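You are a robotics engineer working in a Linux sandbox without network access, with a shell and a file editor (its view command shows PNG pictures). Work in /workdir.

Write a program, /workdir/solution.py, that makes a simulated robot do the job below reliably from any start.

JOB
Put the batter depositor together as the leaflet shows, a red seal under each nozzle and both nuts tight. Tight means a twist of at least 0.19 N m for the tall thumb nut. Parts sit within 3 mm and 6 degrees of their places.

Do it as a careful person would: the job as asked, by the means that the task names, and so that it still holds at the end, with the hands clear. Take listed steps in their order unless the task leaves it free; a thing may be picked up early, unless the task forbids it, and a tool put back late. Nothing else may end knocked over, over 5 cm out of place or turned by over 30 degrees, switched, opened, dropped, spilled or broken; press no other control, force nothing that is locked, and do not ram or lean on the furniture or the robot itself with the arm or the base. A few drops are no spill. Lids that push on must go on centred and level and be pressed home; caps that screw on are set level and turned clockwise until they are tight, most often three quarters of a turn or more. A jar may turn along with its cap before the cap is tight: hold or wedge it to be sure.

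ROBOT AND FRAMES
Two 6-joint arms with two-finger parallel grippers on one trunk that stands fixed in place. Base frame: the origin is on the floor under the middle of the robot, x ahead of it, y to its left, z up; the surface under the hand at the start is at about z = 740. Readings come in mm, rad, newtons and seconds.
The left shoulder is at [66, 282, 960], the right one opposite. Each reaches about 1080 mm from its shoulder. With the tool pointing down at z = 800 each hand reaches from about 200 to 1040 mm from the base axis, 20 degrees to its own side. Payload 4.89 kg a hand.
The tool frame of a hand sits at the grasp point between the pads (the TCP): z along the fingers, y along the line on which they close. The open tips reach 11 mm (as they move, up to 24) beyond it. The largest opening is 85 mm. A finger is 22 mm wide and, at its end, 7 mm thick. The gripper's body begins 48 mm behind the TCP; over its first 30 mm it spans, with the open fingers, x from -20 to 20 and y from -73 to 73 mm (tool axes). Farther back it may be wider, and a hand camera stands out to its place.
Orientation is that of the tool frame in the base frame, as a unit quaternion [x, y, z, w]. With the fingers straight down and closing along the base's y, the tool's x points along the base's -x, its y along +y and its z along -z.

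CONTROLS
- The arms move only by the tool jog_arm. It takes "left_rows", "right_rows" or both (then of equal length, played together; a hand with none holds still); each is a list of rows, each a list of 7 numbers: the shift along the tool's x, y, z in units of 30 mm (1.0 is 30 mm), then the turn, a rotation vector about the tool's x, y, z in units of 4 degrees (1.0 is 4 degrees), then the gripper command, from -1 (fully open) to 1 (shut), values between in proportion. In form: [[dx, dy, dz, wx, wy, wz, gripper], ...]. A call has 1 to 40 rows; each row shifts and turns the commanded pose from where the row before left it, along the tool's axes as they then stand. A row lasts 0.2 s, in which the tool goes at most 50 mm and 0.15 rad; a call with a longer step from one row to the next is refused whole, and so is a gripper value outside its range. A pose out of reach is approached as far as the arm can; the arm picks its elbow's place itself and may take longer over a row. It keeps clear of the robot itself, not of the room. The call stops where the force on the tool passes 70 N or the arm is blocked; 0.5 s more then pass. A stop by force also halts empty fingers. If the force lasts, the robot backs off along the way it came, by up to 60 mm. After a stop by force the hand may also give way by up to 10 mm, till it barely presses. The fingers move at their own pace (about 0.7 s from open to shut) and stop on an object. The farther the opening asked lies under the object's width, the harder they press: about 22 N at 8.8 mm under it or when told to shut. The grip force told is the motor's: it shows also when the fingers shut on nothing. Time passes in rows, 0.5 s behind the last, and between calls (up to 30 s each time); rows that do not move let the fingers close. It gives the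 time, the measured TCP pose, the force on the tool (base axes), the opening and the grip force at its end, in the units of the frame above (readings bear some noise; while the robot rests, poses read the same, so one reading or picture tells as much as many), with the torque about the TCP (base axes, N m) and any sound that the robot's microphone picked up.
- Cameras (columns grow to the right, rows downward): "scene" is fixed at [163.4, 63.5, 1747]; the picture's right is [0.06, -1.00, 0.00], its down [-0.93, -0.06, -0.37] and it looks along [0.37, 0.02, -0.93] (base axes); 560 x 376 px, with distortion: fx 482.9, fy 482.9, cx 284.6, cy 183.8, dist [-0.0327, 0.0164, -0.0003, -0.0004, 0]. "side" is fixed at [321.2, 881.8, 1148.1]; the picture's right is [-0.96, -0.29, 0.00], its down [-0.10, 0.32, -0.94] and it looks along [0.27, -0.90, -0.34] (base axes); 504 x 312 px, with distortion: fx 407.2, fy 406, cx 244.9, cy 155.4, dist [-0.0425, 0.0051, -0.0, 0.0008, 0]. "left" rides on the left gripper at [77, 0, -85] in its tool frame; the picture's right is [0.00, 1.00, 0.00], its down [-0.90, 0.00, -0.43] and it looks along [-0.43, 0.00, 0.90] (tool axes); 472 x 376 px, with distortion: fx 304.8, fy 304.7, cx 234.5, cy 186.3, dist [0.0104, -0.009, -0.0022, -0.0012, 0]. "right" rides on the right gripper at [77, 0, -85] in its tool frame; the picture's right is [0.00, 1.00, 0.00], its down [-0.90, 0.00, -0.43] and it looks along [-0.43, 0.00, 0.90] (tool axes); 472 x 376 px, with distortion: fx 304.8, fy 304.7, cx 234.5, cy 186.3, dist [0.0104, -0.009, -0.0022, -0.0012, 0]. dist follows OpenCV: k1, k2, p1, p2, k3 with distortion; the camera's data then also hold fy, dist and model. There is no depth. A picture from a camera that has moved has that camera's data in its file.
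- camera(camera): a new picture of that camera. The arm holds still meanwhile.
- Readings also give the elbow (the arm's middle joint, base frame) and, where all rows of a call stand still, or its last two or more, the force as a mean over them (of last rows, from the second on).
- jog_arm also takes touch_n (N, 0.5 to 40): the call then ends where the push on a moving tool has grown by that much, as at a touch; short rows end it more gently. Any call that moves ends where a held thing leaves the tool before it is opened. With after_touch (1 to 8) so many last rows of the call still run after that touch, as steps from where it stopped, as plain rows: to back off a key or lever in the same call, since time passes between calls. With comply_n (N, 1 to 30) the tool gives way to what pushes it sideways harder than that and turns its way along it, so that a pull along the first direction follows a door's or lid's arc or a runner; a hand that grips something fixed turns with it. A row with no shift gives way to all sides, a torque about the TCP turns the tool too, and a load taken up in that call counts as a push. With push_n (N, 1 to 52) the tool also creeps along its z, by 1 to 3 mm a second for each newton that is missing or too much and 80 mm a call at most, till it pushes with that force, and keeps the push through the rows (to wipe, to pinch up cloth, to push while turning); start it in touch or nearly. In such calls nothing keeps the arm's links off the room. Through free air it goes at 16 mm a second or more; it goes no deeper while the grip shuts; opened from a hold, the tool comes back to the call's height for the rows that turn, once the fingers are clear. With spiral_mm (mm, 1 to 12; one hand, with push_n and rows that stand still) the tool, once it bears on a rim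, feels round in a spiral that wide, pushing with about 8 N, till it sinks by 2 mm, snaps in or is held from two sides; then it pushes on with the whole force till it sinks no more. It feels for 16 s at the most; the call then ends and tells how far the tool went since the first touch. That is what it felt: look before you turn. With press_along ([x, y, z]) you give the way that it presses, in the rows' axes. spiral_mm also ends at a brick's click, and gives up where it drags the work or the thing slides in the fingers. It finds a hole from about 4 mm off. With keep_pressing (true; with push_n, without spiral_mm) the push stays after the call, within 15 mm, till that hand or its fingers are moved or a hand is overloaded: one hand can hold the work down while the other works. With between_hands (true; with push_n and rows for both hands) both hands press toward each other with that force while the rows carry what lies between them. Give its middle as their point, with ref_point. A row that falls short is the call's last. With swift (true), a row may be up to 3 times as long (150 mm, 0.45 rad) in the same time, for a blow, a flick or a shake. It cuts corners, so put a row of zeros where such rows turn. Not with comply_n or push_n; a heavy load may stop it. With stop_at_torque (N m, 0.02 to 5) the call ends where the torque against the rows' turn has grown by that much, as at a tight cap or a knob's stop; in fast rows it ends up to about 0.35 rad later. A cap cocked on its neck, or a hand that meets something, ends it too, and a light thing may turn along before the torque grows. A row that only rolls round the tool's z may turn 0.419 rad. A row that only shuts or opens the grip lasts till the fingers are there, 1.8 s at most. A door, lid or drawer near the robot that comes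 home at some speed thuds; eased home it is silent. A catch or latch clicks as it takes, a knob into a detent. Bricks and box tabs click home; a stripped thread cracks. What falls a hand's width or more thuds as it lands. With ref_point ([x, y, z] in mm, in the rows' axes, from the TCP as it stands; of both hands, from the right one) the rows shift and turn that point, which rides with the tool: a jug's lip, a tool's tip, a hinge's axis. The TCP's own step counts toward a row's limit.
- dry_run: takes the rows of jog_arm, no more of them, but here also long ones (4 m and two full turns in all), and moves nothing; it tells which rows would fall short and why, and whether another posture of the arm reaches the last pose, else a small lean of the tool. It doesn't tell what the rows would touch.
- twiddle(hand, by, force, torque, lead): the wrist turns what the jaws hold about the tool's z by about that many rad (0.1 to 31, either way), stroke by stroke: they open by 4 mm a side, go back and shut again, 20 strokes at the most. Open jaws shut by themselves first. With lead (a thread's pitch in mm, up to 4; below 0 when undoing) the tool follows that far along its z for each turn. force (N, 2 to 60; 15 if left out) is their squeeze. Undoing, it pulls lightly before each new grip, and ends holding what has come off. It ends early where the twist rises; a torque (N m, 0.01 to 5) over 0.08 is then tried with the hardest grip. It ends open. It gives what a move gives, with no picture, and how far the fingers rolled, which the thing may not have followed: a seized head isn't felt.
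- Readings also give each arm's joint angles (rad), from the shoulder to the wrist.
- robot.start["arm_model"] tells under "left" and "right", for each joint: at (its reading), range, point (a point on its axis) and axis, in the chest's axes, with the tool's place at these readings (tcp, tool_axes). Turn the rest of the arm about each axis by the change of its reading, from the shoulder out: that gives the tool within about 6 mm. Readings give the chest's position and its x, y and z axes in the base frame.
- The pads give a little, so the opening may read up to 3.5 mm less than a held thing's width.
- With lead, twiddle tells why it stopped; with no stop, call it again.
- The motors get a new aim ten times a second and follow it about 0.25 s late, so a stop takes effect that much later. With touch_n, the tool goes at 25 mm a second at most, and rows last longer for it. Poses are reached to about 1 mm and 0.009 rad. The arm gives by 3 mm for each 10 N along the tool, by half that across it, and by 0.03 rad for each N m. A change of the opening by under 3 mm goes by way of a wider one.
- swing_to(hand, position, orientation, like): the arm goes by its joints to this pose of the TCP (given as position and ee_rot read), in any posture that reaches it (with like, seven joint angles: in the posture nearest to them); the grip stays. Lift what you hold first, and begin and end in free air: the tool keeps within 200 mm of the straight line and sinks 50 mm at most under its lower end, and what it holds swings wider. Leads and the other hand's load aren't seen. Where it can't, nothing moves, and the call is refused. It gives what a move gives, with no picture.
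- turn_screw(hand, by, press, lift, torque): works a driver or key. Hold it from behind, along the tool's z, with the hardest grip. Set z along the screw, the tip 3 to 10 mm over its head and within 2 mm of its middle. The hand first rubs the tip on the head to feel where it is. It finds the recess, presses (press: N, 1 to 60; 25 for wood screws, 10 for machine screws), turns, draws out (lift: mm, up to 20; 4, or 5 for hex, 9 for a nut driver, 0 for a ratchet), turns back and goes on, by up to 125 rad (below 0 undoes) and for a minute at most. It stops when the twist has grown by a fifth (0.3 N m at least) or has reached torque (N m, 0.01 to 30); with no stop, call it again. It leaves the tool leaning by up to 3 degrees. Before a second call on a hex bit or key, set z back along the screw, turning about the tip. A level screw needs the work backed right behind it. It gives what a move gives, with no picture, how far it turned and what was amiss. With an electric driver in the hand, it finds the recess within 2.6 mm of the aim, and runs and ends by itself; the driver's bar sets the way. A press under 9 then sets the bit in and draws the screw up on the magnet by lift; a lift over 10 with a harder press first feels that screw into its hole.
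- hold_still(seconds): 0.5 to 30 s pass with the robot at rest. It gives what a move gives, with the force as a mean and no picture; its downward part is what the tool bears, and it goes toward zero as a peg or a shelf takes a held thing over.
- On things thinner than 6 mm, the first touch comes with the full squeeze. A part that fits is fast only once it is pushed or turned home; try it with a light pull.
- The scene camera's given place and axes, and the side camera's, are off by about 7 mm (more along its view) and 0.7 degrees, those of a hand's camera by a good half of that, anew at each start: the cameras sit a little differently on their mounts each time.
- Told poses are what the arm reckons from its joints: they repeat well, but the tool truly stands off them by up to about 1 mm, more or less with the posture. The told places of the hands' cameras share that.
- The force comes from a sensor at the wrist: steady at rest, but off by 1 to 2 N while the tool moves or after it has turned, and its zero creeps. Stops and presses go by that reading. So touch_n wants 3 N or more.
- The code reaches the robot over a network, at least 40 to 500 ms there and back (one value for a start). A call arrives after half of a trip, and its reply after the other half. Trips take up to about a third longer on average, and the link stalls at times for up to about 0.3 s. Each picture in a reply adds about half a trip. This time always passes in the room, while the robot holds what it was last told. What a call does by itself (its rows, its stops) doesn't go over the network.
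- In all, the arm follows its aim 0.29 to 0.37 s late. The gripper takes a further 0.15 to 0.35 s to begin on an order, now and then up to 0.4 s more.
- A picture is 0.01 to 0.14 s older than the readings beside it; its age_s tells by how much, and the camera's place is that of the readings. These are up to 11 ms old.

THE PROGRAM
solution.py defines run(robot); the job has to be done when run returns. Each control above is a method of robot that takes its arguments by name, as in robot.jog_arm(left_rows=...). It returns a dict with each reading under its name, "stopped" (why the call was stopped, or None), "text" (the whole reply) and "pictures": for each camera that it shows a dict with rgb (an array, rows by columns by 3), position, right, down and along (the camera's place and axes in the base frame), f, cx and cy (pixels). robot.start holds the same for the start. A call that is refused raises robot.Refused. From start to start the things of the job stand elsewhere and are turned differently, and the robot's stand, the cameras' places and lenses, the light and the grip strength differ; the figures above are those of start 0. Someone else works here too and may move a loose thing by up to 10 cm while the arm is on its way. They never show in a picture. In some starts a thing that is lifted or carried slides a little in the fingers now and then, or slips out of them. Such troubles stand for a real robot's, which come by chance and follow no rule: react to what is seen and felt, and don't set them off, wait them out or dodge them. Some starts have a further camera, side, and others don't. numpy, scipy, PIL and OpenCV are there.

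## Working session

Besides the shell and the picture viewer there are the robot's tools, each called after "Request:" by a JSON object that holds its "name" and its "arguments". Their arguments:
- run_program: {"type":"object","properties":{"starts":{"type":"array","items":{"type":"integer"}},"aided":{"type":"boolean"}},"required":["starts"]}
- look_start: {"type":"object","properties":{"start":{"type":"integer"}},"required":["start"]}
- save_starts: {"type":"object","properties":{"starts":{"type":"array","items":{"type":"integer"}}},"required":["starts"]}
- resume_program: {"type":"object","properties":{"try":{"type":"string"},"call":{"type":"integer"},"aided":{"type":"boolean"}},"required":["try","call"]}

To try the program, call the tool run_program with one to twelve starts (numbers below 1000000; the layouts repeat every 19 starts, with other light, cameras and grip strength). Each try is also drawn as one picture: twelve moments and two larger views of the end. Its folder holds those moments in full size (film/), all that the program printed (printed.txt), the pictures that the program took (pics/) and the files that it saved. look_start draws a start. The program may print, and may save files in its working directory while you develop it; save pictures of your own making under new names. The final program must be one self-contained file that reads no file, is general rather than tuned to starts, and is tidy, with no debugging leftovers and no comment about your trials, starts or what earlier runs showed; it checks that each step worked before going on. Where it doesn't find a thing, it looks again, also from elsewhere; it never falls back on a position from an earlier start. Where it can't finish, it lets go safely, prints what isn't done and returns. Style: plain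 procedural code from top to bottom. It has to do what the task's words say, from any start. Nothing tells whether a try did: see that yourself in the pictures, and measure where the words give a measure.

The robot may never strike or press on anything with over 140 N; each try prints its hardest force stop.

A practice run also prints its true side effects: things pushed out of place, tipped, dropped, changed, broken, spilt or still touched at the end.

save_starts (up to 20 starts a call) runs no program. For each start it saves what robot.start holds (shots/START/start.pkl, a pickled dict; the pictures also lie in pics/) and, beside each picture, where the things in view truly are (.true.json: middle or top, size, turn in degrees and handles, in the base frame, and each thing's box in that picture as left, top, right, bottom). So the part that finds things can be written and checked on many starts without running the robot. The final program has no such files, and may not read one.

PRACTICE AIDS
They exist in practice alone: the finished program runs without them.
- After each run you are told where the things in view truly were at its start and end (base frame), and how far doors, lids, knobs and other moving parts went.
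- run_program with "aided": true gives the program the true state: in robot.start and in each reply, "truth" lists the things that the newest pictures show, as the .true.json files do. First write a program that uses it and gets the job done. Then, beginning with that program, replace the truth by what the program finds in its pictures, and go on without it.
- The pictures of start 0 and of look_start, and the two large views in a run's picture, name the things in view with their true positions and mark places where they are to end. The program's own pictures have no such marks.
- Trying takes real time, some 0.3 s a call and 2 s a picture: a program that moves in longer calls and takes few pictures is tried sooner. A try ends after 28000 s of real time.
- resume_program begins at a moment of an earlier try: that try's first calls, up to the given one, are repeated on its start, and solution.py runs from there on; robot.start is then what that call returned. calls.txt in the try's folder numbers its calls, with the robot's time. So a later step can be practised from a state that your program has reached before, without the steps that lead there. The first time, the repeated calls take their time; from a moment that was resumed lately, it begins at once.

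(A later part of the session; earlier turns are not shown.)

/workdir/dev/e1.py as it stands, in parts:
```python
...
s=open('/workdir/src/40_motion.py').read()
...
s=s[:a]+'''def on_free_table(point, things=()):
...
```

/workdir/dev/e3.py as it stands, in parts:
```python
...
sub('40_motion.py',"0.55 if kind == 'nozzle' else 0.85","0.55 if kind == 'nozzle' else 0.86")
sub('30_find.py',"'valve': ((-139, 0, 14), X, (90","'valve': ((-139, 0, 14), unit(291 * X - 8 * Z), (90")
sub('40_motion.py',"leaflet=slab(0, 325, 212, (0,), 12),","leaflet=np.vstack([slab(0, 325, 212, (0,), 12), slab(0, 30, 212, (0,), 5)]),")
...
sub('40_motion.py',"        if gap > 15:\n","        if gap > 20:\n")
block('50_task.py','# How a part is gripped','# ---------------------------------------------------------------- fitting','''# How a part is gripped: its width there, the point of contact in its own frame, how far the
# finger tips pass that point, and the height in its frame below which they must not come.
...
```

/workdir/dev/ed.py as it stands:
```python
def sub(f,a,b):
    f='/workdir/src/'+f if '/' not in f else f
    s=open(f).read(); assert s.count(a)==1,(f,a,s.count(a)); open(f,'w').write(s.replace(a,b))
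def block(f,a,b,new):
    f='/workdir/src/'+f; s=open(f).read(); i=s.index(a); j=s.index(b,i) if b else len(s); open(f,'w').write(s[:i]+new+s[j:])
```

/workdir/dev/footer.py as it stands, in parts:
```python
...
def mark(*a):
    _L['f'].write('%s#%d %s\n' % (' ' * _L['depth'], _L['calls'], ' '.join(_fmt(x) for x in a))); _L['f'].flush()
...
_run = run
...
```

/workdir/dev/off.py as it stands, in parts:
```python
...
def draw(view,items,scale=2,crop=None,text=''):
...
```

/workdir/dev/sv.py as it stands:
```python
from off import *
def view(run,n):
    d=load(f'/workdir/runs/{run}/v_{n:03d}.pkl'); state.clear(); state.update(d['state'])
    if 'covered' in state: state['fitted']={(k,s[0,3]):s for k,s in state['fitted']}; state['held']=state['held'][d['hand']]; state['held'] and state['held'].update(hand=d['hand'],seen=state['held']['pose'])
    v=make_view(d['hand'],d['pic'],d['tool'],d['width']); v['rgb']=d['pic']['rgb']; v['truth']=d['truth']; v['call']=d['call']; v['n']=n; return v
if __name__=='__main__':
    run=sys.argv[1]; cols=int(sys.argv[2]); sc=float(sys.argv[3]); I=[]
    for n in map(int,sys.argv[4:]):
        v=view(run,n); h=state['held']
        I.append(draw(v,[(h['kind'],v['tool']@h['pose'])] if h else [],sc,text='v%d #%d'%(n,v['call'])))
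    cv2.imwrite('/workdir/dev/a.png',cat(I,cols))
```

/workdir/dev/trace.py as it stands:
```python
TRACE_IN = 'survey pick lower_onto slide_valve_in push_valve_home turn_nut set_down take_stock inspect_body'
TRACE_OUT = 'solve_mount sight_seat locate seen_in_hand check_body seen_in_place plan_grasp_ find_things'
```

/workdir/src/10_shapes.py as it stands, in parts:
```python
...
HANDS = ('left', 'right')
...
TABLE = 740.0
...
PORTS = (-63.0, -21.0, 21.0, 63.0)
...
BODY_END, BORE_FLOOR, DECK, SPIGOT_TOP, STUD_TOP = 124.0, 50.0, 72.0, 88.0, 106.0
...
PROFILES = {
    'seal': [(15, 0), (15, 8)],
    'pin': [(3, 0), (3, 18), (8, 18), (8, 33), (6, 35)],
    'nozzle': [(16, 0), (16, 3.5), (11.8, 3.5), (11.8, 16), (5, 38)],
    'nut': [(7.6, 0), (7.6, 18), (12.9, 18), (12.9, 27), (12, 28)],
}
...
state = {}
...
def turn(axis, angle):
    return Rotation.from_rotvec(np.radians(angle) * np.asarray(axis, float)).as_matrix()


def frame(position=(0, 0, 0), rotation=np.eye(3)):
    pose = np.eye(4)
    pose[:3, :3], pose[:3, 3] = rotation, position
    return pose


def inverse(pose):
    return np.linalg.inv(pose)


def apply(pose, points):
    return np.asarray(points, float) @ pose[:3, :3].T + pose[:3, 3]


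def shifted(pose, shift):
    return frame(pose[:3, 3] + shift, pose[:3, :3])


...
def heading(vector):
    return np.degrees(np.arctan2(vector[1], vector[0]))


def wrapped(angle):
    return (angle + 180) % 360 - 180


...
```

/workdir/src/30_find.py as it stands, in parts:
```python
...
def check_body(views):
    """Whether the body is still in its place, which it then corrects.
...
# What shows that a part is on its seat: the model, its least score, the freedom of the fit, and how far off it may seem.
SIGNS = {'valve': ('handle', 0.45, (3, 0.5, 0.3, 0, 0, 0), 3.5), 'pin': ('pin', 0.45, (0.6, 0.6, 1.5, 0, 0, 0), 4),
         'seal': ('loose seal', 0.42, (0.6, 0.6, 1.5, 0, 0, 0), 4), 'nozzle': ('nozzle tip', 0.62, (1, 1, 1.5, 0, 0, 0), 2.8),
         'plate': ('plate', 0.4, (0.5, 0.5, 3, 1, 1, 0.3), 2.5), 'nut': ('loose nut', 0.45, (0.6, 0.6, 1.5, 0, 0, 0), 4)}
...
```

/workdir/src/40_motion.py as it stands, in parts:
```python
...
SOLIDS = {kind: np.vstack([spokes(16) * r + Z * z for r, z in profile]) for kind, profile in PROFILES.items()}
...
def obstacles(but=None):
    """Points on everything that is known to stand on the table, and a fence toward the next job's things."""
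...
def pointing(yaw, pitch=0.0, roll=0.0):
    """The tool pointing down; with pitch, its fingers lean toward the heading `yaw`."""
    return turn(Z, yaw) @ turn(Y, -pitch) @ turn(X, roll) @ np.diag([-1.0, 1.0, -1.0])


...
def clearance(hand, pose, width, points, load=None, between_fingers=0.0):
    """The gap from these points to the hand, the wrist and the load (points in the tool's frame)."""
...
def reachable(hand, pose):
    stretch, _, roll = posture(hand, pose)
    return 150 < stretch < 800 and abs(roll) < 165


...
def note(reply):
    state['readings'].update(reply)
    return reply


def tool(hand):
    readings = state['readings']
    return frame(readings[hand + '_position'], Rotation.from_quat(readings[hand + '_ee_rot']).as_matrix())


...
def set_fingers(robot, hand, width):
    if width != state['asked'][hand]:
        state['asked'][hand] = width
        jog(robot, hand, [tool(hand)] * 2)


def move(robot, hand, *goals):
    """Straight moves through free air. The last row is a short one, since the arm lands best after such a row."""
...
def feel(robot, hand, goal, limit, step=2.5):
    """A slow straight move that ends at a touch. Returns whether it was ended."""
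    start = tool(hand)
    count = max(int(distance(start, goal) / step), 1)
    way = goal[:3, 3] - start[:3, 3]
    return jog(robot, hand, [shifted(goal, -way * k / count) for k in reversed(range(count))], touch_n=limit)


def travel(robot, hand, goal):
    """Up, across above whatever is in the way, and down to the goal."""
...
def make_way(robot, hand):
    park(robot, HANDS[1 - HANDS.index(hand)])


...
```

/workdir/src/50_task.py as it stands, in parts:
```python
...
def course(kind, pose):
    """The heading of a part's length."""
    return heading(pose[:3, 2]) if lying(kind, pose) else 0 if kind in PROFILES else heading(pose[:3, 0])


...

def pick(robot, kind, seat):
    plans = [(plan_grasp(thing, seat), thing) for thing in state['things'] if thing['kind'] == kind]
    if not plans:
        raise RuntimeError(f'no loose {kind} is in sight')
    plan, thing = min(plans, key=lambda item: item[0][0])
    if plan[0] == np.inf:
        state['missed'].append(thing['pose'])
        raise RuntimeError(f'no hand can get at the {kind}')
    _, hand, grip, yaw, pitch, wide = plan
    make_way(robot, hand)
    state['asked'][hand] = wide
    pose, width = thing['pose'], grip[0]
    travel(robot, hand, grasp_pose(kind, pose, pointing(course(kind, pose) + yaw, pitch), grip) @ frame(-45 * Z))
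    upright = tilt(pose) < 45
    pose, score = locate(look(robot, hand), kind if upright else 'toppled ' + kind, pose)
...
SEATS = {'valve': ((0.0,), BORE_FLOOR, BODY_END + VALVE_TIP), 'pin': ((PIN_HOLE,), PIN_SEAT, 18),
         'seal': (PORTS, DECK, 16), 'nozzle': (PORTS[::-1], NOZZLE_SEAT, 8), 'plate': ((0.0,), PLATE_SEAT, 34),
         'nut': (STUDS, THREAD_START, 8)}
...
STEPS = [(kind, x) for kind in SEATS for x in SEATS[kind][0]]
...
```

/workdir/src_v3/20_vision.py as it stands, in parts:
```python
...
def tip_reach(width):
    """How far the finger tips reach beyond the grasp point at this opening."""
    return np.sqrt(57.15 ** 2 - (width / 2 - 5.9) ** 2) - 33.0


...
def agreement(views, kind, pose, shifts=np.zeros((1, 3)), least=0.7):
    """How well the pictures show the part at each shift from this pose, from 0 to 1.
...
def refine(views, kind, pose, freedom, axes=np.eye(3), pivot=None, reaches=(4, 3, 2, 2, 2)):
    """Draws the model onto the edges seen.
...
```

```bash
cd /workdir/dev; cat > t19.py <<'E'
from sv import *
import re
R={};I=[]
for d in sorted(glob.glob('/workdir/runs/'+sys.argv[1])):
    txt=open(d+'/log.txt').read(); run=d.split('/')[-1]
    for vs,k,x,z,res in re.findall(r'seen_in_place \[(.*?)\] (\w+) <(\S+) \S+ (\S+).*-> (\w+)',txt):
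        if k not in sys.argv[2].split(','): continue
        V=[view(run,int(n[1:])) for n in vs.split()]
        if len(V)>1: check_body(V)
        pose=state['body']@frame([float(x),0,float(z)]); m,least,fr,tol=SIGNS[k]
        f=refine(V,'loose plate' if k=='plate' else m,pose,np.array(fr),pose[:3,:3])
        off=np.abs(apply(inverse(pose)@f,SOLIDS[k])-SOLIDS[k]).max(); sc=[agreement([v],m,f,least=.4)[0] for v in V]
        R.setdefault((k,len(V),res),[]).append([off,max(sc)])
        if res=='False' and max(sc)>.3:
            print(run,vs,k,(inverse(pose)@f)[:3,3],round(off,1),np.array(sc)); I+=[draw(v,[(m,f)],1) for v in V]
for k,r in sorted(R.items()): print(k,len(r),np.percentile(r,[0,50,100],axis=0).T.round(2).tolist())
if I: cv2.imwrite('a.png',cat(I[:6],3))
E
python3 t19.py '018*' valve,pin,plate,nut,seal,nozzle
```

```text
018_start21 v85 v86 v87 valve [ 2.32 -0.92  0.13] 2.3 [0.42 0.45 0.44]
018_start22 v62 plate [ 0.18  0.19 -3.38] 5.3 [0.67]
('nozzle', 1, 'True') 24 [[0.21, 0.55, 1.02], [0.94, 0.98, 0.99]]
('nozzle', 3, 'True') 44 [[0.16, 0.48, 1.15], [0.93, 0.97, 0.99]]
('nut', 1, 'True') 10 [[0.28, 0.51, 1.42], [0.74, 0.91, 0.94]]
('nut', 3, 'True') 10 [[0.16, 0.61, 0.92], [0.88, 0.94, 0.95]]
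('pin', 1, 'True') 6 [[0.74, 1.34, 2.78], [0.81, 0.91, 0.98]]
('pin', 3, 'True') 5 [[0.82, 1.12, 1.76], [0.55, 0.71, 0.73]]
('plate', 1, 'False') 1 [[5.26, 5.26, 5.26], [0.67, 0.67, 0.67]]
('plate', 1, 'True') 4 [[0.73, 0.95, 1.16], [0.65, 0.71, 0.76]]
('plate', 3, 'False') 6 [[1.53, 2.16, 3.24], [0.0, 0.0, 0.0]]
('plate', 3, 'True') 6 [[1.13, 1.3, 1.48], [0.64, 0.67, 0.76]]
('seal', 1, 'True') 24 [[0.08, 0.21, 0.49], [0.79, 0.88, 0.92]]
('seal', 3, 'False') 1 [[0.96, 0.96, 0.96], [0.3, 0.3, 0.3]]
('seal', 3, 'True') 3 [[0.14, 0.27, 0.36], [0.8, 0.83, 0.83]]
('valve', 1, 'True') 6 [[1.16, 1.71, 2.0], [0.65, 0.66, 0.68]]
('valve', 3, 'False') 2 [[1.04, 1.68, 2.32], [0.14, 0.29, 0.45]]
('valve', 3, 'True') 4 [[1.22, 1.46, 1.7], [0.51, 0.54, 0.55]]
```

View /workdir/dev/a.png

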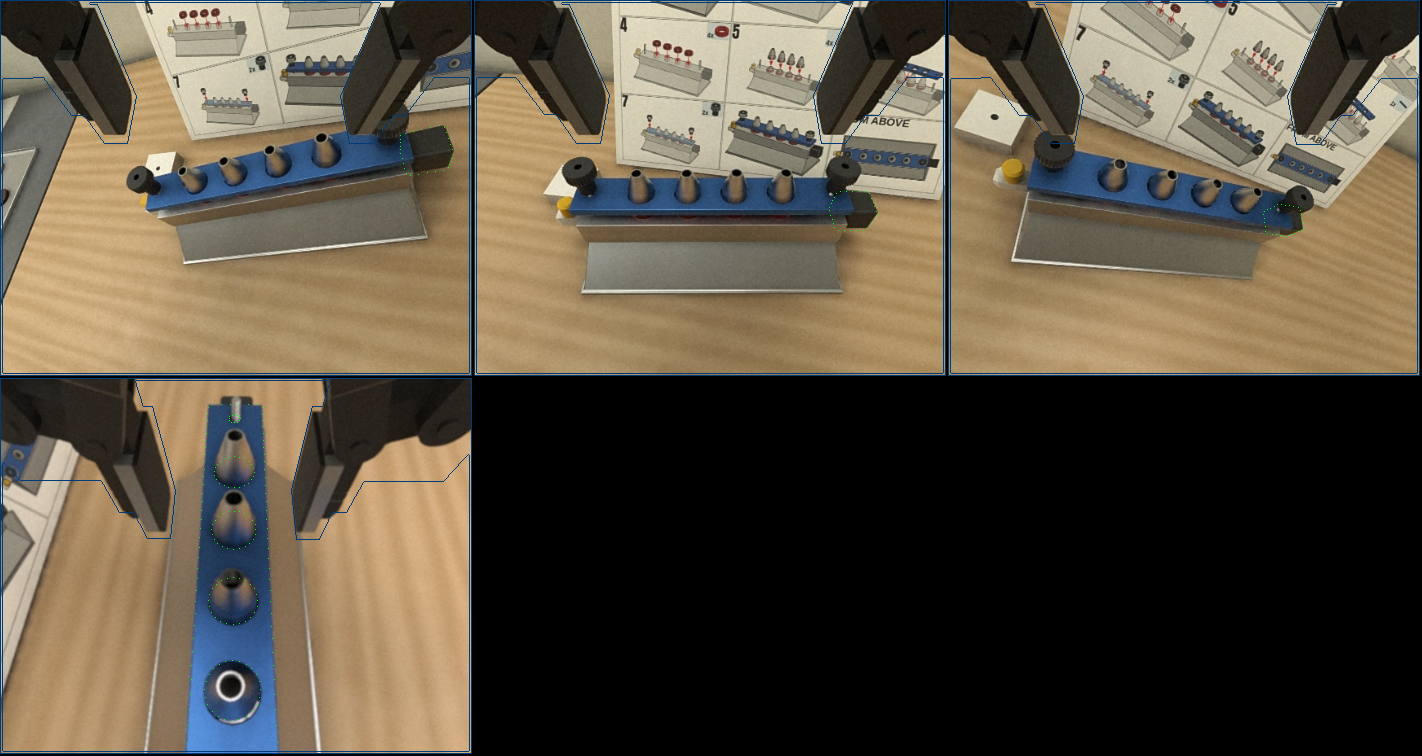

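```bash
cd /workdir/dev; python3 - <<'E'
from ed import *
sub('30_find.py',"('handle', 0.45,","('handle', 0.32,")
sub('30_find.py',"('pin', 0.45,","('pin', 0.35,")
sub('50_task.py',"""def pick(robot, kind, seat):
""",'''def drag_clear(robot, thing):
    """Draws the plate by a hole, or the valve by its handle, away from what leaves the fingers no room."""
    kind, pose, points = thing['kind'], thing['pose'], obstacles(but=thing)
    away = max((turn(Z, course(kind, pose)) @ Y * side for side in (1, -1)),
               key=lambda way: np.linalg.norm((points - pose[:3, 3] - 60 * way)[:, :2], axis=1).min())
    if kind == 'plate':
        wide, leans = 0, [(heading(-away), 20), (heading(away), -20)]
        tips = [apply(pose, [x, 0, 7]) - 5 * away for x in PORTS[1:3]]
    else:
        wide, leans = 34, [(course(kind, pose) + yaw, 0) for yaw in (0, 180)]
        tips = [apply(pose, [-142, 0, 14]) + 5 * Z]
    options = []
    for hand, tip, lean in itertools.product(HANDS, tips, leans):
        hold = frame(tip, pointing(*lean)) @ frame(-tip_reach(wide) * Z)
        path = [shifted(hold, 40 * Z), hold, shifted(hold, 60 * away)]
        if all(reachable(hand, stop) for stop in path):
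            options.append((sum(clearance(hand, stop, wide, points) for stop in path) - abs(wrapped(lean[0])) / 50, hand, path))
    if not options:
        raise RuntimeError(f'no hand reaches the {kind}')
    _, hand, (above, hold, clear) = max(options, key=lambda option: option[0])
    make_way(robot, hand)
    state['asked'][hand] = wide
    travel(robot, hand, above)
    feel(robot, hand, hold, 4)
    set_fingers(robot, hand, 0)
    feel(robot, hand, shifted(clear, Z * (tool(hand) - hold)[2, 3]), 15, 5)
    set_fingers(robot, hand, wide)
    move(robot, hand, shifted(tool(hand), 50 * Z - 3 * away))
    state['unsure'] = True


def pick(robot, kind, seat):
''')
sub('50_task.py',"""    if plan[0] == np.inf:
""","""    if plan[0] > 300 and kind not in PROFILES and thing['pose'][2, 3] < TABLE + DECK:
        drag_clear(robot, thing)
        return
    if plan[0] == np.inf:
""")
sub('50_task.py',"""        pick(robot, kind, seat)
    held = state['held']
""","""        pick(robot, kind, seat)
    held = state['held']
    if held is None:
        return
""")
E
sed -i 's/set_down take_stock/set_down drag_clear take_stock/' trace.py
cat > x7.py <<'E'


# drop test: opens the fingers for a moment somewhere in a carry
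TRIES = 9
def run_nut_down(robot, x): state['done'].add(('run down', x))
def tighten_nut(robot, x): state['done'].add(('tight', x))
_D = {'at': None}
_fit0 = fit
def fit(robot, kind, x):
    _D['at'], _D['n'] = _D['plan'].pop((kind, x), None), 0
    _fit0(robot, kind, x)
class _Dropper:
    def __init__(s, r): s.r = r
    def __getattr__(s, n): return getattr(s.r, n)
    def __str__(s): return ''
    def jog_arm(s, **kw):
        h = state['held']
        if h and _D['at'] and h['hand'] + '_rows' in kw:
            _D['n'] += 1
            if _D['n'] == _D['at'][0]:
                rows = kw[h['hand'] + '_rows']; k = int(len(rows) * _D['at'][1]); _D['at'] = None
                rows = [list(r) for r in (rows + [[0] * 6 + [1]] * 8)[:k + 4] + [[0] * 6 + [1]] * 4]
                for r in rows[k:k + 3]: r[6] = 1 - (h['width'] + 16) / 42.5
                kw[h['hand'] + '_rows'] = rows[:40]
                mark('! DROP', h['kind'], _D['n'], k)
                rep = s.r.jog_arm(**kw); note(rep)
                raise RuntimeError('test drop')
        return s.r.jog_arm(**kw)
def experiment(robot):
    rng = np.random.default_rng(int(abs(robot.start['pictures']['scene']['position'][0]) * 1000))
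    steps = STEPS[:13]
    w = np.array([1 / len(SEATS[k][0]) for k, _ in steps])
    _D['plan'] = {steps[i]: (1, rng.uniform(*SPAN)) if rng.random() < P1 else (2, rng.uniform(0, 0.9)) for i in rng.choice(13, NDROP, False, w / w.sum())}
    _run(_Dropper(robot))
NDROP, SPAN, P1 = 3, (0.55, 1), 0.5
E
cd ..; dev/build.sh dev dev/x7.py
```

```text
(no output)
```

Request:
{"name": "run_program", "arguments": {"starts": [57,58,59,60,61,62,63,64], "aided": true}}

```text
start 57: the program ran to its end; ended at 1437 s after 572 calls; force stops 0; side effects: none; picture: runs/019_start57/film.png
truly, at the start (base frame, mm): depositor body middle [602.0, 84.0, 793.0], turned -88.0 degrees; slide valve middle [425.0, -184.0, 754.0], turned -173.0 degrees; stop pin middle [718.0, 134.0, 757.0], turned -59.0 degrees; red seal middle [527.0, 345.0, 744.0], turned 88.0 degrees; steel nozzle middle [729.0, 80.0, 759.0], turned -15.0 degrees; red seal middle [396.0, 181.0, 744.0], turned 67.0 degrees; steel nozzle middle [632.0, -159.0, 759.0], turned -46.0 degrees; red seal middle [616.0, 329.0, 744.0], turned -127.0 degrees; steel nozzle middle [723.0, -182.0, 759.0], turned -170.0 degrees; red seal middle [712.0, 362.0, 744.0], turned 131.0 degrees; steel nozzle middle [749.0, -280.0, 759.0], turned -36.0 degrees; clamp plate middle [501.0, 189.0, 744.0], turned -89.0 degrees; tall thumb nut middle [734.0, -40.0, 754.0], turned 89.0 degrees; tall thumb nut middle [712.0, 20.0, 754.0], turned 71.0 degrees; pin block middle [730.0, 245.0, 751.0], turned -90.0 degrees; leaflet middle [879.0, 0.0, 873.0], turned -90.0 degrees
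truly, at the end (base frame, mm): depositor body middle [603.0, 84.0, 793.0], turned -88.0 degrees; slide valve middle [603.0, 83.0, 804.0], turned -88.0 degrees; stop pin middle [597.0, 221.0, 801.0], turned -87.0 degrees; red seal middle [600.0, 147.0, 816.0], turned 120.0 degrees; steel nozzle middle [606.0, 21.0, 839.0], turned 17.0 degrees; red seal middle [602.0, 105.0, 816.0], turned 43.0 degrees; steel nozzle middle [602.0, 105.0, 839.0], turned -13.0 degrees; red seal middle [603.0, 63.0, 816.0], turned -156.0 degrees; steel nozzle middle [600.0, 147.0, 839.0], turned -137.0 degrees; red seal middle [606.0, 21.0, 816.0], turned 105.0 degrees; steel nozzle middle [604.0, 63.0, 839.0], turned -5.0 degrees; clamp plate middle [603.0, 84.0, 828.0], turned -88.0 degrees; tall thumb nut middle [607.0, -26.0, 852.0], turned 122.0 degrees; tall thumb nut middle [598.0, 183.0, 846.0], turned 112.0 degrees; grinding cone middle [518.0, -526.0, 751.0], turned -76.0 degrees; flour drawer middle [542.0, -606.0, 760.0], turned -84.0 degrees
Trouble: test drop.
The seal has slipped out of the fingers.
Trouble: the seal does not go onto its seat.
Trouble: the seal does not go onto its seat.
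Trouble: test drop.
The plate has slipped out of the fingers.
Trouble: test drop.
The nut has slipped out of the fingers.
Trouble: no loose nut is in sight.
Trouble: the fingers missed the nut.
Trouble: the fingers missed the nut.
Trouble: no loose nut is in sight.
Not done: nut at +110 mm, run down at +110 mm, tight at -110 mm, tight at +110 mm.

start 58: the program ran to its end; ended at 1045 s after 373 calls; force stops 0; side effects: none; picture: runs/019_start58/film.png
truly, at the start (base frame, mm): depositor body middle [607.0, 24.0, 793.0], turned 93.0 degrees; slide valve middle [495.0, -136.0, 754.0], turned -90.0 degrees; stop pin middle [732.0, -76.0, 757.0], turned 151.0 degrees; red seal middle [709.0, 51.0, 744.0], turned -1.0 degrees; steel nozzle middle [444.0, -121.0, 759.0], turned -145.0 degrees; red seal middle [623.0, 256.0, 744.0], turned -47.0 degrees; steel nozzle middle [404.0, -197.0, 759.0], turned 23.0 degrees; red seal middle [818.0, 299.0, 744.0], turned 155.0 degrees; steel nozzle middle [643.0, -193.0, 759.0], turned -39.0 degrees; red seal middle [496.0, 254.0, 744.0], turned 14.0 degrees; steel nozzle middle [632.0, -329.0, 759.0], turned -90.0 degrees; clamp plate middle [373.0, 99.0, 744.0], turned -172.0 degrees; tall thumb nut middle [701.0, -14.0, 754.0], turned -9.0 degrees; tall thumb nut middle [649.0, -283.0, 754.0], turned 7.0 degrees; pin block middle [730.0, 245.0, 751.0], turned -90.0 degrees; bronze bush middle [695.0, -485.0, 760.0], turned -90.0 degrees
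truly, at the end (base frame, mm): depositor body middle [607.0, 24.0, 793.0], turned 93.0 degrees; slide valve middle [606.0, 23.0, 804.0], turned -87.0 degrees; stop pin middle [600.0, 161.0, 801.0], turned -175.0 degrees; red seal middle [606.0, 45.0, 816.0], turned -43.0 degrees; steel nozzle middle [444.0, -121.0, 759.0], turned -145.0 degrees; red seal middle [681.0, -7.0, 755.0], turned -88.0 degrees; steel nozzle middle [404.0, -197.0, 759.0], turned 23.0 degrees; red seal middle [609.0, -39.0, 816.0], turned 129.0 degrees; steel nozzle middle [643.0, -193.0, 759.0], turned -39.0 degrees; red seal middle [608.0, 3.0, 816.0], turned -12.0 degrees; steel nozzle middle [632.0, -329.0, 759.0], turned -90.0 degrees; clamp plate middle [373.0, 99.0, 744.0], turned -172.0 degrees; tall thumb nut middle [701.0, -14.0, 754.0], turned -9.0 degrees; tall thumb nut middle [649.0, -283.0, 754.0], turned 7.0 degrees; grinding cone middle [525.0, -510.0, 751.0], turned -90.0 degrees; flour drawer middle [542.0, -606.0, 760.0], turned -84.0 degrees
Trouble: test drop.
The valve has slipped out of the fingers.
Trouble: test drop.
The seal has slipped out of the fingers.
Trouble: the seal does not go onto its seat.
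Trouble: no loose seal is in sight.
Trouble: no hand can get at the seal.
Trouble: no hand can get at the seal.
Trouble: no hand can get at the seal.
Trouble: no hand can get at the seal.
Not done: seal at +63 mm, nozzle at +63 mm, nozzle at +21 mm, nozzle at -21 mm, nozzle at -63 mm, plate at +0 mm, nut at -110 mm, nut at +110 mm, run down at +110 mm, tight at -110 mm, tight at +110 mm.

start 59: the program ran to its end; ended at 874 s after 324 calls; force stops 0; side effects: none; picture: runs/019_start59/film.png
truly, at the start (base frame, mm): depositor body middle [780.0, 61.0, 793.0], turned -81.0 degrees; slide valve middle [789.0, -293.0, 754.0], turned -114.0 degrees; stop pin middle [749.0, 320.0, 757.0], turned 83.0 degrees; red seal middle [878.0, 328.0, 744.0], turned 106.0 degrees; steel nozzle middle [650.0, 138.0, 759.0], turned 19.0 degrees; red seal middle [638.0, 26.0, 744.0], turned 148.0 degrees; steel nozzle middle [637.0, -325.0, 759.0], turned 130.0 degrees; red seal middle [756.0, 245.0, 744.0], turned 46.0 degrees; steel nozzle middle [524.0, -127.0, 759.0], turned 61.0 degrees; red seal middle [685.0, 254.0, 744.0], turned 70.0 degrees; steel nozzle middle [638.0, -216.0, 759.0], turned 161.0 degrees; clamp plate middle [451.0, 149.0, 744.0], turned -25.0 degrees; tall thumb nut middle [623.0, -143.0, 754.0], turned 22.0 degrees; tall thumb nut middle [543.0, -227.0, 754.0], turned 19.0 degrees; pin block middle [830.0, 245.0, 751.0], turned -90.0 degrees
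truly, at the end (base frame, mm): depositor body middle [780.0, 61.0, 793.0], turned -81.0 degrees; slide valve middle [779.0, 60.0, 804.0], turned -81.0 degrees; stop pin middle [757.0, 196.0, 801.0], turned 63.0 degrees; red seal middle [783.0, 40.0, 816.0], turned 82.0 degrees; steel nozzle middle [770.0, 123.0, 839.0], turned -5.0 degrees; red seal middle [777.0, 81.0, 816.0], turned -174.0 degrees; steel nozzle middle [789.0, -2.0, 839.0], turned 174.0 degrees; red seal middle [770.0, 122.0, 816.0], turned 55.0 degrees; steel nozzle middle [783.0, 40.0, 839.0], turned 101.0 degrees; red seal middle [789.0, -2.0, 816.0], turned 52.0 degrees; steel nozzle middle [777.0, 81.0, 839.0], turned -159.0 degrees; clamp plate middle [779.0, 60.0, 828.0], turned -81.0 degrees; tall thumb nut middle [797.0, -48.0, 852.0], turned 61.0 degrees; tall thumb nut middle [762.0, 169.0, 852.0], turned -3.0 degrees; grinding cone middle [625.0, -510.0, 751.0], turned -90.0 degrees; flour drawer middle [642.0, -606.0, 760.0], turned -84.0 degrees
Trouble: the seal is not where it was.
Trouble: test drop.
The nozzle has slipped out of the fingers.
Trouble: test drop.
The depositor is put together and both nuts are tight.

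start 60: the program ran to its end; ended at 974 s after 385 calls; force stops 0; side effects: none; picture: runs/019_start60/film.png
truly, at the start (base frame, mm): depositor body middle [665.0, 0.0, 793.0], turned -90.0 degrees; slide valve middle [460.0, -284.0, 754.0], turned -39.0 degrees; stop pin middle [688.0, 208.0, 757.0], turned 161.0 degrees; red seal middle [777.0, 105.0, 744.0], turned 29.0 degrees; steel nozzle middle [486.0, -29.0, 759.0], turned -106.0 degrees; red seal middle [779.0, -1.0, 744.0], turned -160.0 degrees; steel nozzle middle [775.0, -213.0, 759.0], turned 78.0 degrees; red seal middle [833.0, 285.0, 744.0], turned 15.0 degrees; steel nozzle middle [966.0, -302.0, 759.0], turned -66.0 degrees; red seal middle [550.0, 46.0, 744.0], turned -141.0 degrees; steel nozzle middle [656.0, -222.0, 759.0], turned -120.0 degrees; clamp plate middle [469.0, 152.0, 744.0], turned -16.0 degrees; tall thumb nut middle [855.0, -275.0, 754.0], turned 34.0 degrees; tall thumb nut middle [876.0, -329.0, 754.0], turned 165.0 degrees; pin block middle [780.0, 195.0, 751.0], turned -90.0 degrees; grinding cone middle [575.0, -560.0, 751.0], turned -90.0 degrees
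truly, at the end (base frame, mm): depositor body middle [665.0, 0.0, 793.0], turned -90.0 degrees; slide valve middle [665.0, -1.0, 804.0], turned -90.0 degrees; stop pin middle [664.0, 137.0, 801.0], turned 132.0 degrees; steel nozzle middle [665.0, -21.0, 839.0], turned -76.0 degrees; steel nozzle middle [665.0, 63.0, 839.0], turned 95.0 degrees; red seal middle [665.0, -63.0, 816.0], turned -15.0 degrees; steel nozzle middle [665.0, -63.0, 839.0], turned -35.0 degrees; red seal middle [665.0, 21.0, 816.0], turned -164.0 degrees; steel nozzle middle [665.0, 21.0, 839.0], turned -91.0 degrees; clamp plate middle [665.0, -1.0, 828.0], turned -90.0 degrees; tall thumb nut middle [665.0, 110.0, 852.0], turned 65.0 degrees; tall thumb nut middle [665.0, -110.0, 852.0], turned -165.0 degrees; grinding cone middle [575.0, -560.0, 751.0], turned -90.0 degrees; flour drawer middle [592.0, -656.0, 760.0], turned -84.0 degrees; grinding ring middle [655.0, -550.0, 755.0], turned -90.0 degrees
Trouble: test drop.
The seal has slipped out of the fingers.
Trouble: the seal is not where it was.
Trouble: test drop.
The nozzle has slipped out of the fingers.
Trouble: test drop.
The plate has slipped out of the fingers.
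The depositor is put together and both nuts are tight.

start 61: the program ran to its end; ended at 496 s after 193 calls; force stops 0; side effects: none; picture: runs/019_start61/film.png
truly, at the start (base frame, mm): depositor body middle [621.0, -33.0, 793.0], turned -94.0 degrees; slide valve middle [393.0, -171.0, 754.0], turned 33.0 degrees; stop pin middle [858.0, 183.0, 757.0], turned 48.0 degrees; red seal middle [722.0, 88.0, 744.0], turned -86.0 degrees; steel nozzle middle [461.0, -374.0, 759.0], turned -3.0 degrees; red seal middle [512.0, 166.0, 744.0], turned -2.0 degrees; steel nozzle middle [640.0, -212.0, 759.0], turned -178.0 degrees; red seal middle [706.0, 282.0, 744.0], turned -116.0 degrees; steel nozzle middle [712.0, -432.0, 759.0], turned -125.0 degrees; red seal middle [597.0, 196.0, 744.0], turned -14.0 degrees; steel nozzle middle [580.0, -233.0, 759.0], turned 72.0 degrees; clamp plate middle [374.0, 90.0, 744.0], turned -65.0 degrees; tall thumb nut middle [495.0, -314.0, 754.0], turned -13.0 degrees; tall thumb nut middle [678.0, -268.0, 754.0], turned -102.0 degrees; leaflet middle [874.0, -96.0, 873.0], turned -89.0 degrees; pin block middle [730.0, 145.0, 751.0], turned -90.0 degrees
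truly, at the end (base frame, mm): depositor body middle [621.0, -33.0, 793.0], turned -94.0 degrees; slide valve middle [621.0, -34.0, 804.0], turned -94.0 degrees; stop pin middle [348.0, -116.0, 757.0], turned -59.0 degrees; red seal middle [722.0, 88.0, 744.0], turned -86.0 degrees; steel nozzle middle [461.0, -374.0, 759.0], turned -3.0 degrees; red seal middle [512.0, 166.0, 744.0], turned -2.0 degrees; steel nozzle middle [640.0, -212.0, 759.0], turned -178.0 degrees; red seal middle [706.0, 282.0, 744.0], turned -116.0 degrees; steel nozzle middle [712.0, -432.0, 759.0], turned -125.0 degrees; red seal middle [597.0, 196.0, 744.0], turned -14.0 degrees; steel nozzle middle [580.0, -233.0, 759.0], turned 72.0 degrees; clamp plate middle [374.0, 90.0, 744.0], turned -65.0 degrees; tall thumb nut middle [495.0, -314.0, 754.0], turned -13.0 degrees; tall thumb nut middle [678.0, -268.0, 754.0], turned -102.0 degrees; grinding cone middle [525.0, -610.0, 751.0], turned -90.0 degrees; grinding ring middle [605.0, -600.0, 755.0], turned -90.0 degrees
Trouble: test drop.
The pin has slipped out of the fingers.
Trouble: the seat of the pin is not where it was.
Trouble: the seat of the pin is not where it was.
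Not done: pin at +137 mm, seal at -63 mm, seal at -21 mm, seal at +21 mm, seal at +63 mm, nozzle at +63 mm, nozzle at +21 mm, nozzle at -21 mm, nozzle at -63 mm, plate at +0 mm, nut at -110 mm, nut at +110 mm, run down at +110 mm, tight at -110 mm, tight at +110 mm.

start 62: the program ran to its end; ended at 883 s after 357 calls; force stops 0; side effects: none; picture: runs/019_start62/film.png
truly, at the start (base frame, mm): depositor body middle [750.0, -26.0, 793.0], turned -92.0 degrees; slide valve middle [593.0, -229.0, 754.0], turned -172.0 degrees; stop pin middle [826.0, 274.0, 757.0], turned 75.0 degrees; red seal middle [755.0, 162.0, 744.0], turned -89.0 degrees; steel nozzle middle [993.0, -307.0, 759.0], turned -31.0 degrees; red seal middle [866.0, 341.0, 744.0], turned 40.0 degrees; steel nozzle middle [937.0, -386.0, 759.0], turned -35.0 degrees; red seal middle [787.0, 231.0, 744.0], turned 179.0 degrees; steel nozzle middle [874.0, 49.0, 759.0], turned -159.0 degrees; red seal middle [709.0, 348.0, 744.0], turned -30.0 degrees; steel nozzle middle [867.0, -47.0, 759.0], turned 165.0 degrees; clamp plate middle [530.0, 71.0, 744.0], turned -130.0 degrees; tall thumb nut middle [631.0, -300.0, 754.0], turned 157.0 degrees; tall thumb nut middle [797.0, -193.0, 754.0], turned -98.0 degrees; pin block middle [880.0, 195.0, 751.0], turned -90.0 degrees
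truly, at the end (base frame, mm): depositor body middle [750.0, -26.0, 793.0], turned -92.0 degrees; slide valve middle [750.0, -26.0, 804.0], turned -92.0 degrees; stop pin middle [754.0, 111.0, 801.0], turned 43.0 degrees; red seal middle [751.0, -5.0, 816.0], turned -90.0 degrees; steel nozzle middle [993.0, -307.0, 759.0], turned -31.0 degrees; red seal middle [750.0, -47.0, 816.0], turned 12.0 degrees; steel nozzle middle [937.0, -386.0, 759.0], turned -35.0 degrees; red seal middle [768.0, 98.0, 820.0], turned 161.0 degrees; steel nozzle middle [874.0, 49.0, 759.0], turned -159.0 degrees; red seal middle [748.0, -90.0, 827.0], turned -58.0 degrees; steel nozzle middle [867.0, -47.0, 759.0], turned 165.0 degrees; clamp plate middle [530.0, 71.0, 744.0], turned -130.0 degrees; tall thumb nut middle [631.0, -300.0, 754.0], turned 157.0 degrees; tall thumb nut middle [797.0, -193.0, 754.0], turned -98.0 degrees; grinding cone middle [675.0, -560.0, 751.0], turned -90.0 degrees
Trouble: the valve binds in the bore.
Trouble: test drop.
The seal has slipped out of the fingers.
Trouble: test drop.
The seal has slipped out of the fingers.
Trouble: no loose seal is in sight.
Trouble: no loose seal is in sight.
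Trouble: no loose seal is in sight.
Trouble: no loose seal is in sight.
Trouble: no loose seal is in sight.
Not done: seal at +63 mm, nozzle at +63 mm, nozzle at +21 mm, nozzle at -21 mm, nozzle at -63 mm, plate at +0 mm, nut at -110 mm, nut at +110 mm, run down at +110 mm, tight at -110 mm, tight at +110 mm.

start 63: the program ran to its end; ended at 1360 s after 540 calls; force stops 0; side effects: none; picture: runs/019_start63/film.png
truly, at the start (base frame, mm): depositor body middle [715.0, 50.0, 793.0], turned -90.0 degrees; slide valve middle [614.0, -157.0, 754.0], turned 94.0 degrees; stop pin middle [564.0, 178.0, 757.0], turned 18.0 degrees; red seal middle [588.0, 225.0, 744.0], turned -1.0 degrees; steel nozzle middle [816.0, 11.0, 759.0], turned -57.0 degrees; red seal middle [670.0, 287.0, 744.0], turned 67.0 degrees; steel nozzle middle [881.0, -208.0, 759.0], turned 20.0 degrees; red seal middle [822.0, 161.0, 744.0], turned -5.0 degrees; steel nozzle middle [751.0, -226.0, 759.0], turned 0.0 degrees; red seal middle [764.0, 230.0, 744.0], turned -167.0 degrees; steel nozzle middle [832.0, -151.0, 759.0], turned -159.0 degrees; clamp plate middle [505.0, -55.0, 744.0], turned 79.0 degrees; tall thumb nut middle [731.0, -335.0, 754.0], turned -31.0 degrees; tall thumb nut middle [766.0, -143.0, 754.0], turned 144.0 degrees; pin block middle [830.0, 245.0, 751.0], turned -90.0 degrees; grinding cone middle [625.0, -510.0, 751.0], turned -90.0 degrees
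truly, at the end (base frame, mm): depositor body middle [715.0, 50.0, 793.0], turned -90.0 degrees; slide valve middle [715.0, 49.0, 804.0], turned -90.0 degrees; stop pin middle [716.0, 188.0, 801.0], turned -11.0 degrees; red seal middle [715.0, 29.0, 816.0], turned -31.0 degrees; steel nozzle middle [716.0, -13.0, 839.0], turned -99.0 degrees; red seal middle [715.0, -13.0, 816.0], turned 39.0 degrees; steel nozzle middle [716.0, 29.0, 839.0], turned 50.0 degrees; red seal middle [715.0, 71.0, 816.0], turned -37.0 degrees; steel nozzle middle [716.0, 71.0, 839.0], turned 30.0 degrees; red seal middle [715.0, 113.0, 816.0], turned -165.0 degrees; steel nozzle middle [715.0, 113.0, 839.0], turned -124.0 degrees; clamp plate middle [716.0, 49.0, 828.0], turned 90.0 degrees; tall thumb nut middle [715.0, -60.0, 852.0], turned 0.0 degrees; tall thumb nut middle [715.0, 160.0, 852.0], turned 163.0 degrees; grinding cone middle [625.0, -510.0, 751.0], turned -90.0 degrees; flour drawer middle [642.0, -606.0, 760.0], turned -84.0 degrees
Trouble: the grip on the seal is lost.
The seal has slipped out of the fingers.
Trouble: test drop.
Trouble: the grip on the nozzle is lost.
The nozzle has slipped out of the fingers.
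Trouble: test drop.
The plate has slipped out of the fingers.
Trouble: test drop.
The nut has slipped out of the fingers.
The depositor is put together and both nuts are tight.

start 64: the program ran to its end; ended at 558 s after 208 calls; force stops 0; side effects: none; picture: runs/019_start64/film.png
truly, at the start (base frame, mm): depositor body middle [615.0, 65.0, 793.0], turned -91.0 degrees; slide valve middle [399.0, -79.0, 754.0], turned 95.0 degrees; stop pin middle [714.0, 77.0, 757.0], turned -123.0 degrees; red seal middle [501.0, 62.0, 744.0], turned 88.0 degrees; steel nozzle middle [766.0, -297.0, 759.0], turned -110.0 degrees; red seal middle [746.0, 176.0, 744.0], turned 26.0 degrees; steel nozzle middle [742.0, -192.0, 759.0], turned 101.0 degrees; red seal middle [829.0, 326.0, 744.0], turned 70.0 degrees; steel nozzle middle [656.0, -191.0, 759.0], turned 151.0 degrees; red seal middle [725.0, 20.0, 744.0], turned -105.0 degrees; steel nozzle middle [683.0, -314.0, 759.0], turned -128.0 degrees; clamp plate middle [505.0, 274.0, 744.0], turned 93.0 degrees; tall thumb nut middle [455.0, -180.0, 754.0], turned 78.0 degrees; tall thumb nut middle [619.0, -105.0, 754.0], turned 93.0 degrees; pin block middle [730.0, 245.0, 751.0], turned -90.0 degrees; leaflet middle [881.0, -33.0, 873.0], turned -89.0 degrees
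truly, at the end (base frame, mm): depositor body middle [615.0, 65.0, 793.0], turned -91.0 degrees; slide valve middle [318.0, 25.0, 750.0], turned -89.0 degrees; stop pin middle [714.0, 77.0, 757.0], turned -123.0 degrees; red seal middle [501.0, 62.0, 744.0], turned 88.0 degrees; steel nozzle middle [766.0, -297.0, 759.0], turned -110.0 degrees; red seal middle [746.0, 176.0, 744.0], turned 26.0 degrees; steel nozzle middle [742.0, -192.0, 759.0], turned 101.0 degrees; red seal middle [829.0, 326.0, 744.0], turned 70.0 degrees; steel nozzle middle [656.0, -191.0, 759.0], turned 151.0 degrees; red seal middle [725.0, 20.0, 744.0], turned -105.0 degrees; steel nozzle middle [683.0, -314.0, 759.0], turned -128.0 degrees; clamp plate middle [505.0, 274.0, 744.0], turned 93.0 degrees; tall thumb nut middle [455.0, -180.0, 754.0], turned 78.0 degrees; tall thumb nut middle [619.0, -105.0, 754.0], turned 93.0 degrees; grinding cone middle [525.0, -510.0, 751.0], turned -90.0 degrees; flour drawer middle [542.0, -606.0, 760.0], turned -84.0 degrees
Trouble: test drop.
Trouble: the grip on the valve is lost.
The valve has slipped out of the fingers.
Trouble: the grip on the valve is lost.
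The valve has slipped out of the fingers.
Not done: valve at +0 mm, pin at +137 mm, seal at -63 mm, seal at -21 mm, seal at +21 mm, seal at +63 mm, nozzle at +63 mm, nozzle at +21 mm, nozzle at -21 mm, nozzle at -63 mm, plate at +0 mm, nut at -110 mm, nut at +110 mm, run down at +110 mm, tight at -110 mm, tight at +110 mm.
```

```bash
cd /workdir/dev; cat > S.sh <<'E'
python3 /workdir/dev/summ.py "$@" | sed "s/RuntimeError//" | grep -v "test drop" | cut -c1-170 | grep -vE "^#[0-9]+ v[0-9]+ \w+ \w (p[78] )?(e\(-?[0-2] -?[01] -?[01] t[0-2]\) )?(T-?[0-9]+\.[0-9] )?([SW]-?[01]\.[0-9](\(.{3}\))? )?mT$" | grep -v '^$'
E
sh S.sh '019_*'
```

```text
===== 019_start57
#109 v37 seal l e(-0 0 -1 t3) T12.1 S-1.4(1.1) mT
#122 v40 seal l e(0 1 -1 t3)
#122 ! DROP seal 2 0
#165 v57 seal l e(-0 0 -1 t3) T23.5 S15.5(3.3) S7.2(1.7)
#170 ! lower_onto ('the seal does not go onto its seat')
#179 v61 seal l e(-0 0 -1 t2) T13.1 S7.6(1.1) S7.2(2.3)
#184 ! lower_onto ('the seal does not go onto its seat') SETDOWN seaT seaT seaF seaF
#236 v81 seal l e(-0 -0 -1 t4) T11.6 S-1.3(0.9) mT
#309 ! DROP plate 1 13
#416 v136 nut r e(0 -0 0 t1)
#416 ! DROP nut 2 4
#452 ! pick ('no loose nut is in sight') nutT nutF
#488 v167 TOPPLED nut <525.7 -507.0 768.0 y19.8 z(0.0 0.0)v> <529.3 -504.9 768.0 y19.4 z(0.0 0.0)v> 0.52
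#493 ! pick ('the fingers missed the nut') nutT nutF
#531 v183 TOPPLED nut <518.7 -522.7 768.0 y-0.4 z(0.0 -0.0)v> <522.7 -520.1 768.0 y-0.6 z(0.0 -0.0)v> 0.52
#536 ! pick ('the fingers missed the nut') nutT nutF
#571 ! pick ('no loose nut is in sight')
===== 019_start58
#66 ! DROP valve 1 12
#149 ! DROP seal 1 15
#205 v73 seal l e(1 -1 -2 t1) T24.6 S23.8(1.5) S23.0(6.8)
#210 ! lower_onto ('the seal does not go onto its seat')
#219 v77 seal l e(1 -0 -0 t1) T24.9 S15.8(5.1) S-0.2(0.4) mT
#239 ! pick ('no loose seal is in sight') seaT seaT seaT seaF
#273 ! pick ('no hand can get at the seal') seaT seaT seaT seaF
#306 ! pick ('no hand can get at the seal') seaT seaT seaT seaF
#339 ! pick ('no hand can get at the seal') seaT seaT seaT seaF
#372 ! pick ('no hand can get at the seal')
===== 019_start59
#116 ! pick ('the seal is not where it was') seaT seaF seaF seaF
#171 v59 seal r e(-0 -0 -1 t3) T0.2 mT
#194 ! DROP nozzle 1 13
#262 v87 nozzle r e(0 -0 1 t0)
#262 ! DROP nozzle 2 2
#272 v91 nozzle r e(-1 -0 16 t2) SEEN(0.1 0.0 14.9 a-0.4) T2.3 mT
#312 v100 nut l e(-0 -0 0 t0) T1.1 mT valT pinT nozT nozT nozT nozT plaT nutT nutT
===== 019_start60
#121 v40 seal l e(-2 -0 -1 t0)
#121 ! DROP seal 2 0
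#159 ! pick ('the seal is not where it was') seaT seaT seaF seaF
#224 ! DROP nozzle 1 18
#302 ! DROP plate 1 13
#345 v120 plate l e(-1 -0 -0 t0) T8.3 W5.0 W0.5 mT
#372 v126 nut r e(-0 -0 0 t1) T6.5 S0.2(0.8) mT valT pinT nozT nozT nozT nozT plaT nutT nutT
===== 019_start61
#87 ! DROP pin 1 21
#125 v48 TOPPLED pin <499.2 95.3 748.0 y-36.2 z(53.8 -36.2)> <498.9 92.5 748.0 y-31.1 z(58.9 -31.1)> 0.71 SETDOWN pinF
#167 v64 TOPPLED pin <363.5 -201.6 748.0 y110.4 z(-20.4 69.6)> <365.3 -201.0 748.0 y111.0 z(-21.0 69.0)> 0.68
#172 v65 pin r p35 e(-0 0 0 t1)
#172 ! sight_seat ('the seat of the pin is not where it was')
#172 ! lower_onto ('the seat of the pin is not where it was')
#181 v69 pin r p35 e(0 -1 0 t1)
#181 ! sight_seat ('the seat of the pin is not where it was')
#181 ! lower_onto ('the seat of the pin is not where it was') SETDOWN
===== 019_start62
#68 v29 valve r e(0 -1 0 t0)
#73 ! slide_valve_in ('the valve binds in the bore')
#82 v33 valve r e(-0 -0 5 t1) SEEN(-0.2 0.5 4.3 a1.9) mT
#123 v41 seal l e(-1 -0 -1 t1)
#123 ! DROP seal 2 0
#164 ! DROP seal 1 11
#206 v74 seal l e(-1 -0 -1 t0) SEEN(-0.0 -0.3 -1.8 a-0.2) T1.3 mT
#224 ! pick ('no loose seal is in sight') seaT seaT seaT seaF
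#257 ! pick ('no loose seal is in sight') seaT seaT seaT seaF
#290 ! pick ('no loose seal is in sight') seaT seaT seaT seaF
#323 ! pick ('no loose seal is in sight') seaT seaT seaT seaF
#356 ! pick ('no loose seal is in sight')
===== 019_start63
#135 v43 seal l e(-0 -0 -2 t3) T0.1 mT
#146 ! sight_seat ('the grip on the seal is lost')
#146 ! lower_onto ('the grip on the seal is lost') seaT seaT seaT seaF
#188 v62 seal l e(-1 -1 -1 t1) SEEN(-0.0 0.4 -2.0 a-0.3) T4.9 S0.8(0.7) mT
#202 v65 nozzle r e(1 0 -0 t0)
#202 ! DROP nozzle 2 0
#205 ! inspect_body ('the grip on the nozzle is lost')
#205 ! take_stock ('the grip on the nozzle is lost') nozT nozF nozF nozF
#286 v91 plate r e(-0 -0 -0 t0)
#286 ! DROP plate 2 2
#367 v123 plate l e(-1 -1 -0 t180) T1.8 W0.0 mT
#391 ! DROP nut 1 11
#431 v144 TOPPLED nut <799.2 39.5 768.0 y39.9 z(0.0 0.0)v> <798.6 39.0 768.0 y40.1 z(0.0 0.0)v> 0.97 SETDOWN nutT nutF
#477 v160 TOPPLED nut <451.5 4.9 752.9 y88.8 z(1.2 88.8)> <451.4 4.3 752.9 y90.1 z(-0.1 89.9)> 0.93 SETDOWN nutT nutF
#527 v177 nut r e(0 0 -0 t0) T-0.1 mT valT pinT nozT nozT nozT nozT plaT nutT nutT
===== 019_start64
#66 ! DROP valve 1 37
#69 ! inspect_body ('the grip on the valve is lost')
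#69 ! take_stock ('the grip on the valve is lost') valF
#109 v45 TOPPLED valve <522.2 5.2 751.2 y85.5 z(-85.5 4.5)> <523.5 3.3 751.2 y85.0 z(-85.0 5.0)> 0.87 SETDOWN valF
#156 v62 TOPPLED valve <327.7 33.3 761.1 y-94.7 z(-0.3 -3.1)v> <321.9 33.5 761.1 y-94.2 z(-0.2 -3.1)v> 0.53 SETDOWN
#160 ! set_down ('the grip on the valve is lost') valF
#200 v79 TOPPLED valve <332.4 35.2 751.2 y86.7 z(-86.7 3.3)> <334.0 34.1 751.2 y86.0 z(-86.0 4.0)> 0.79 SETDOWN
```

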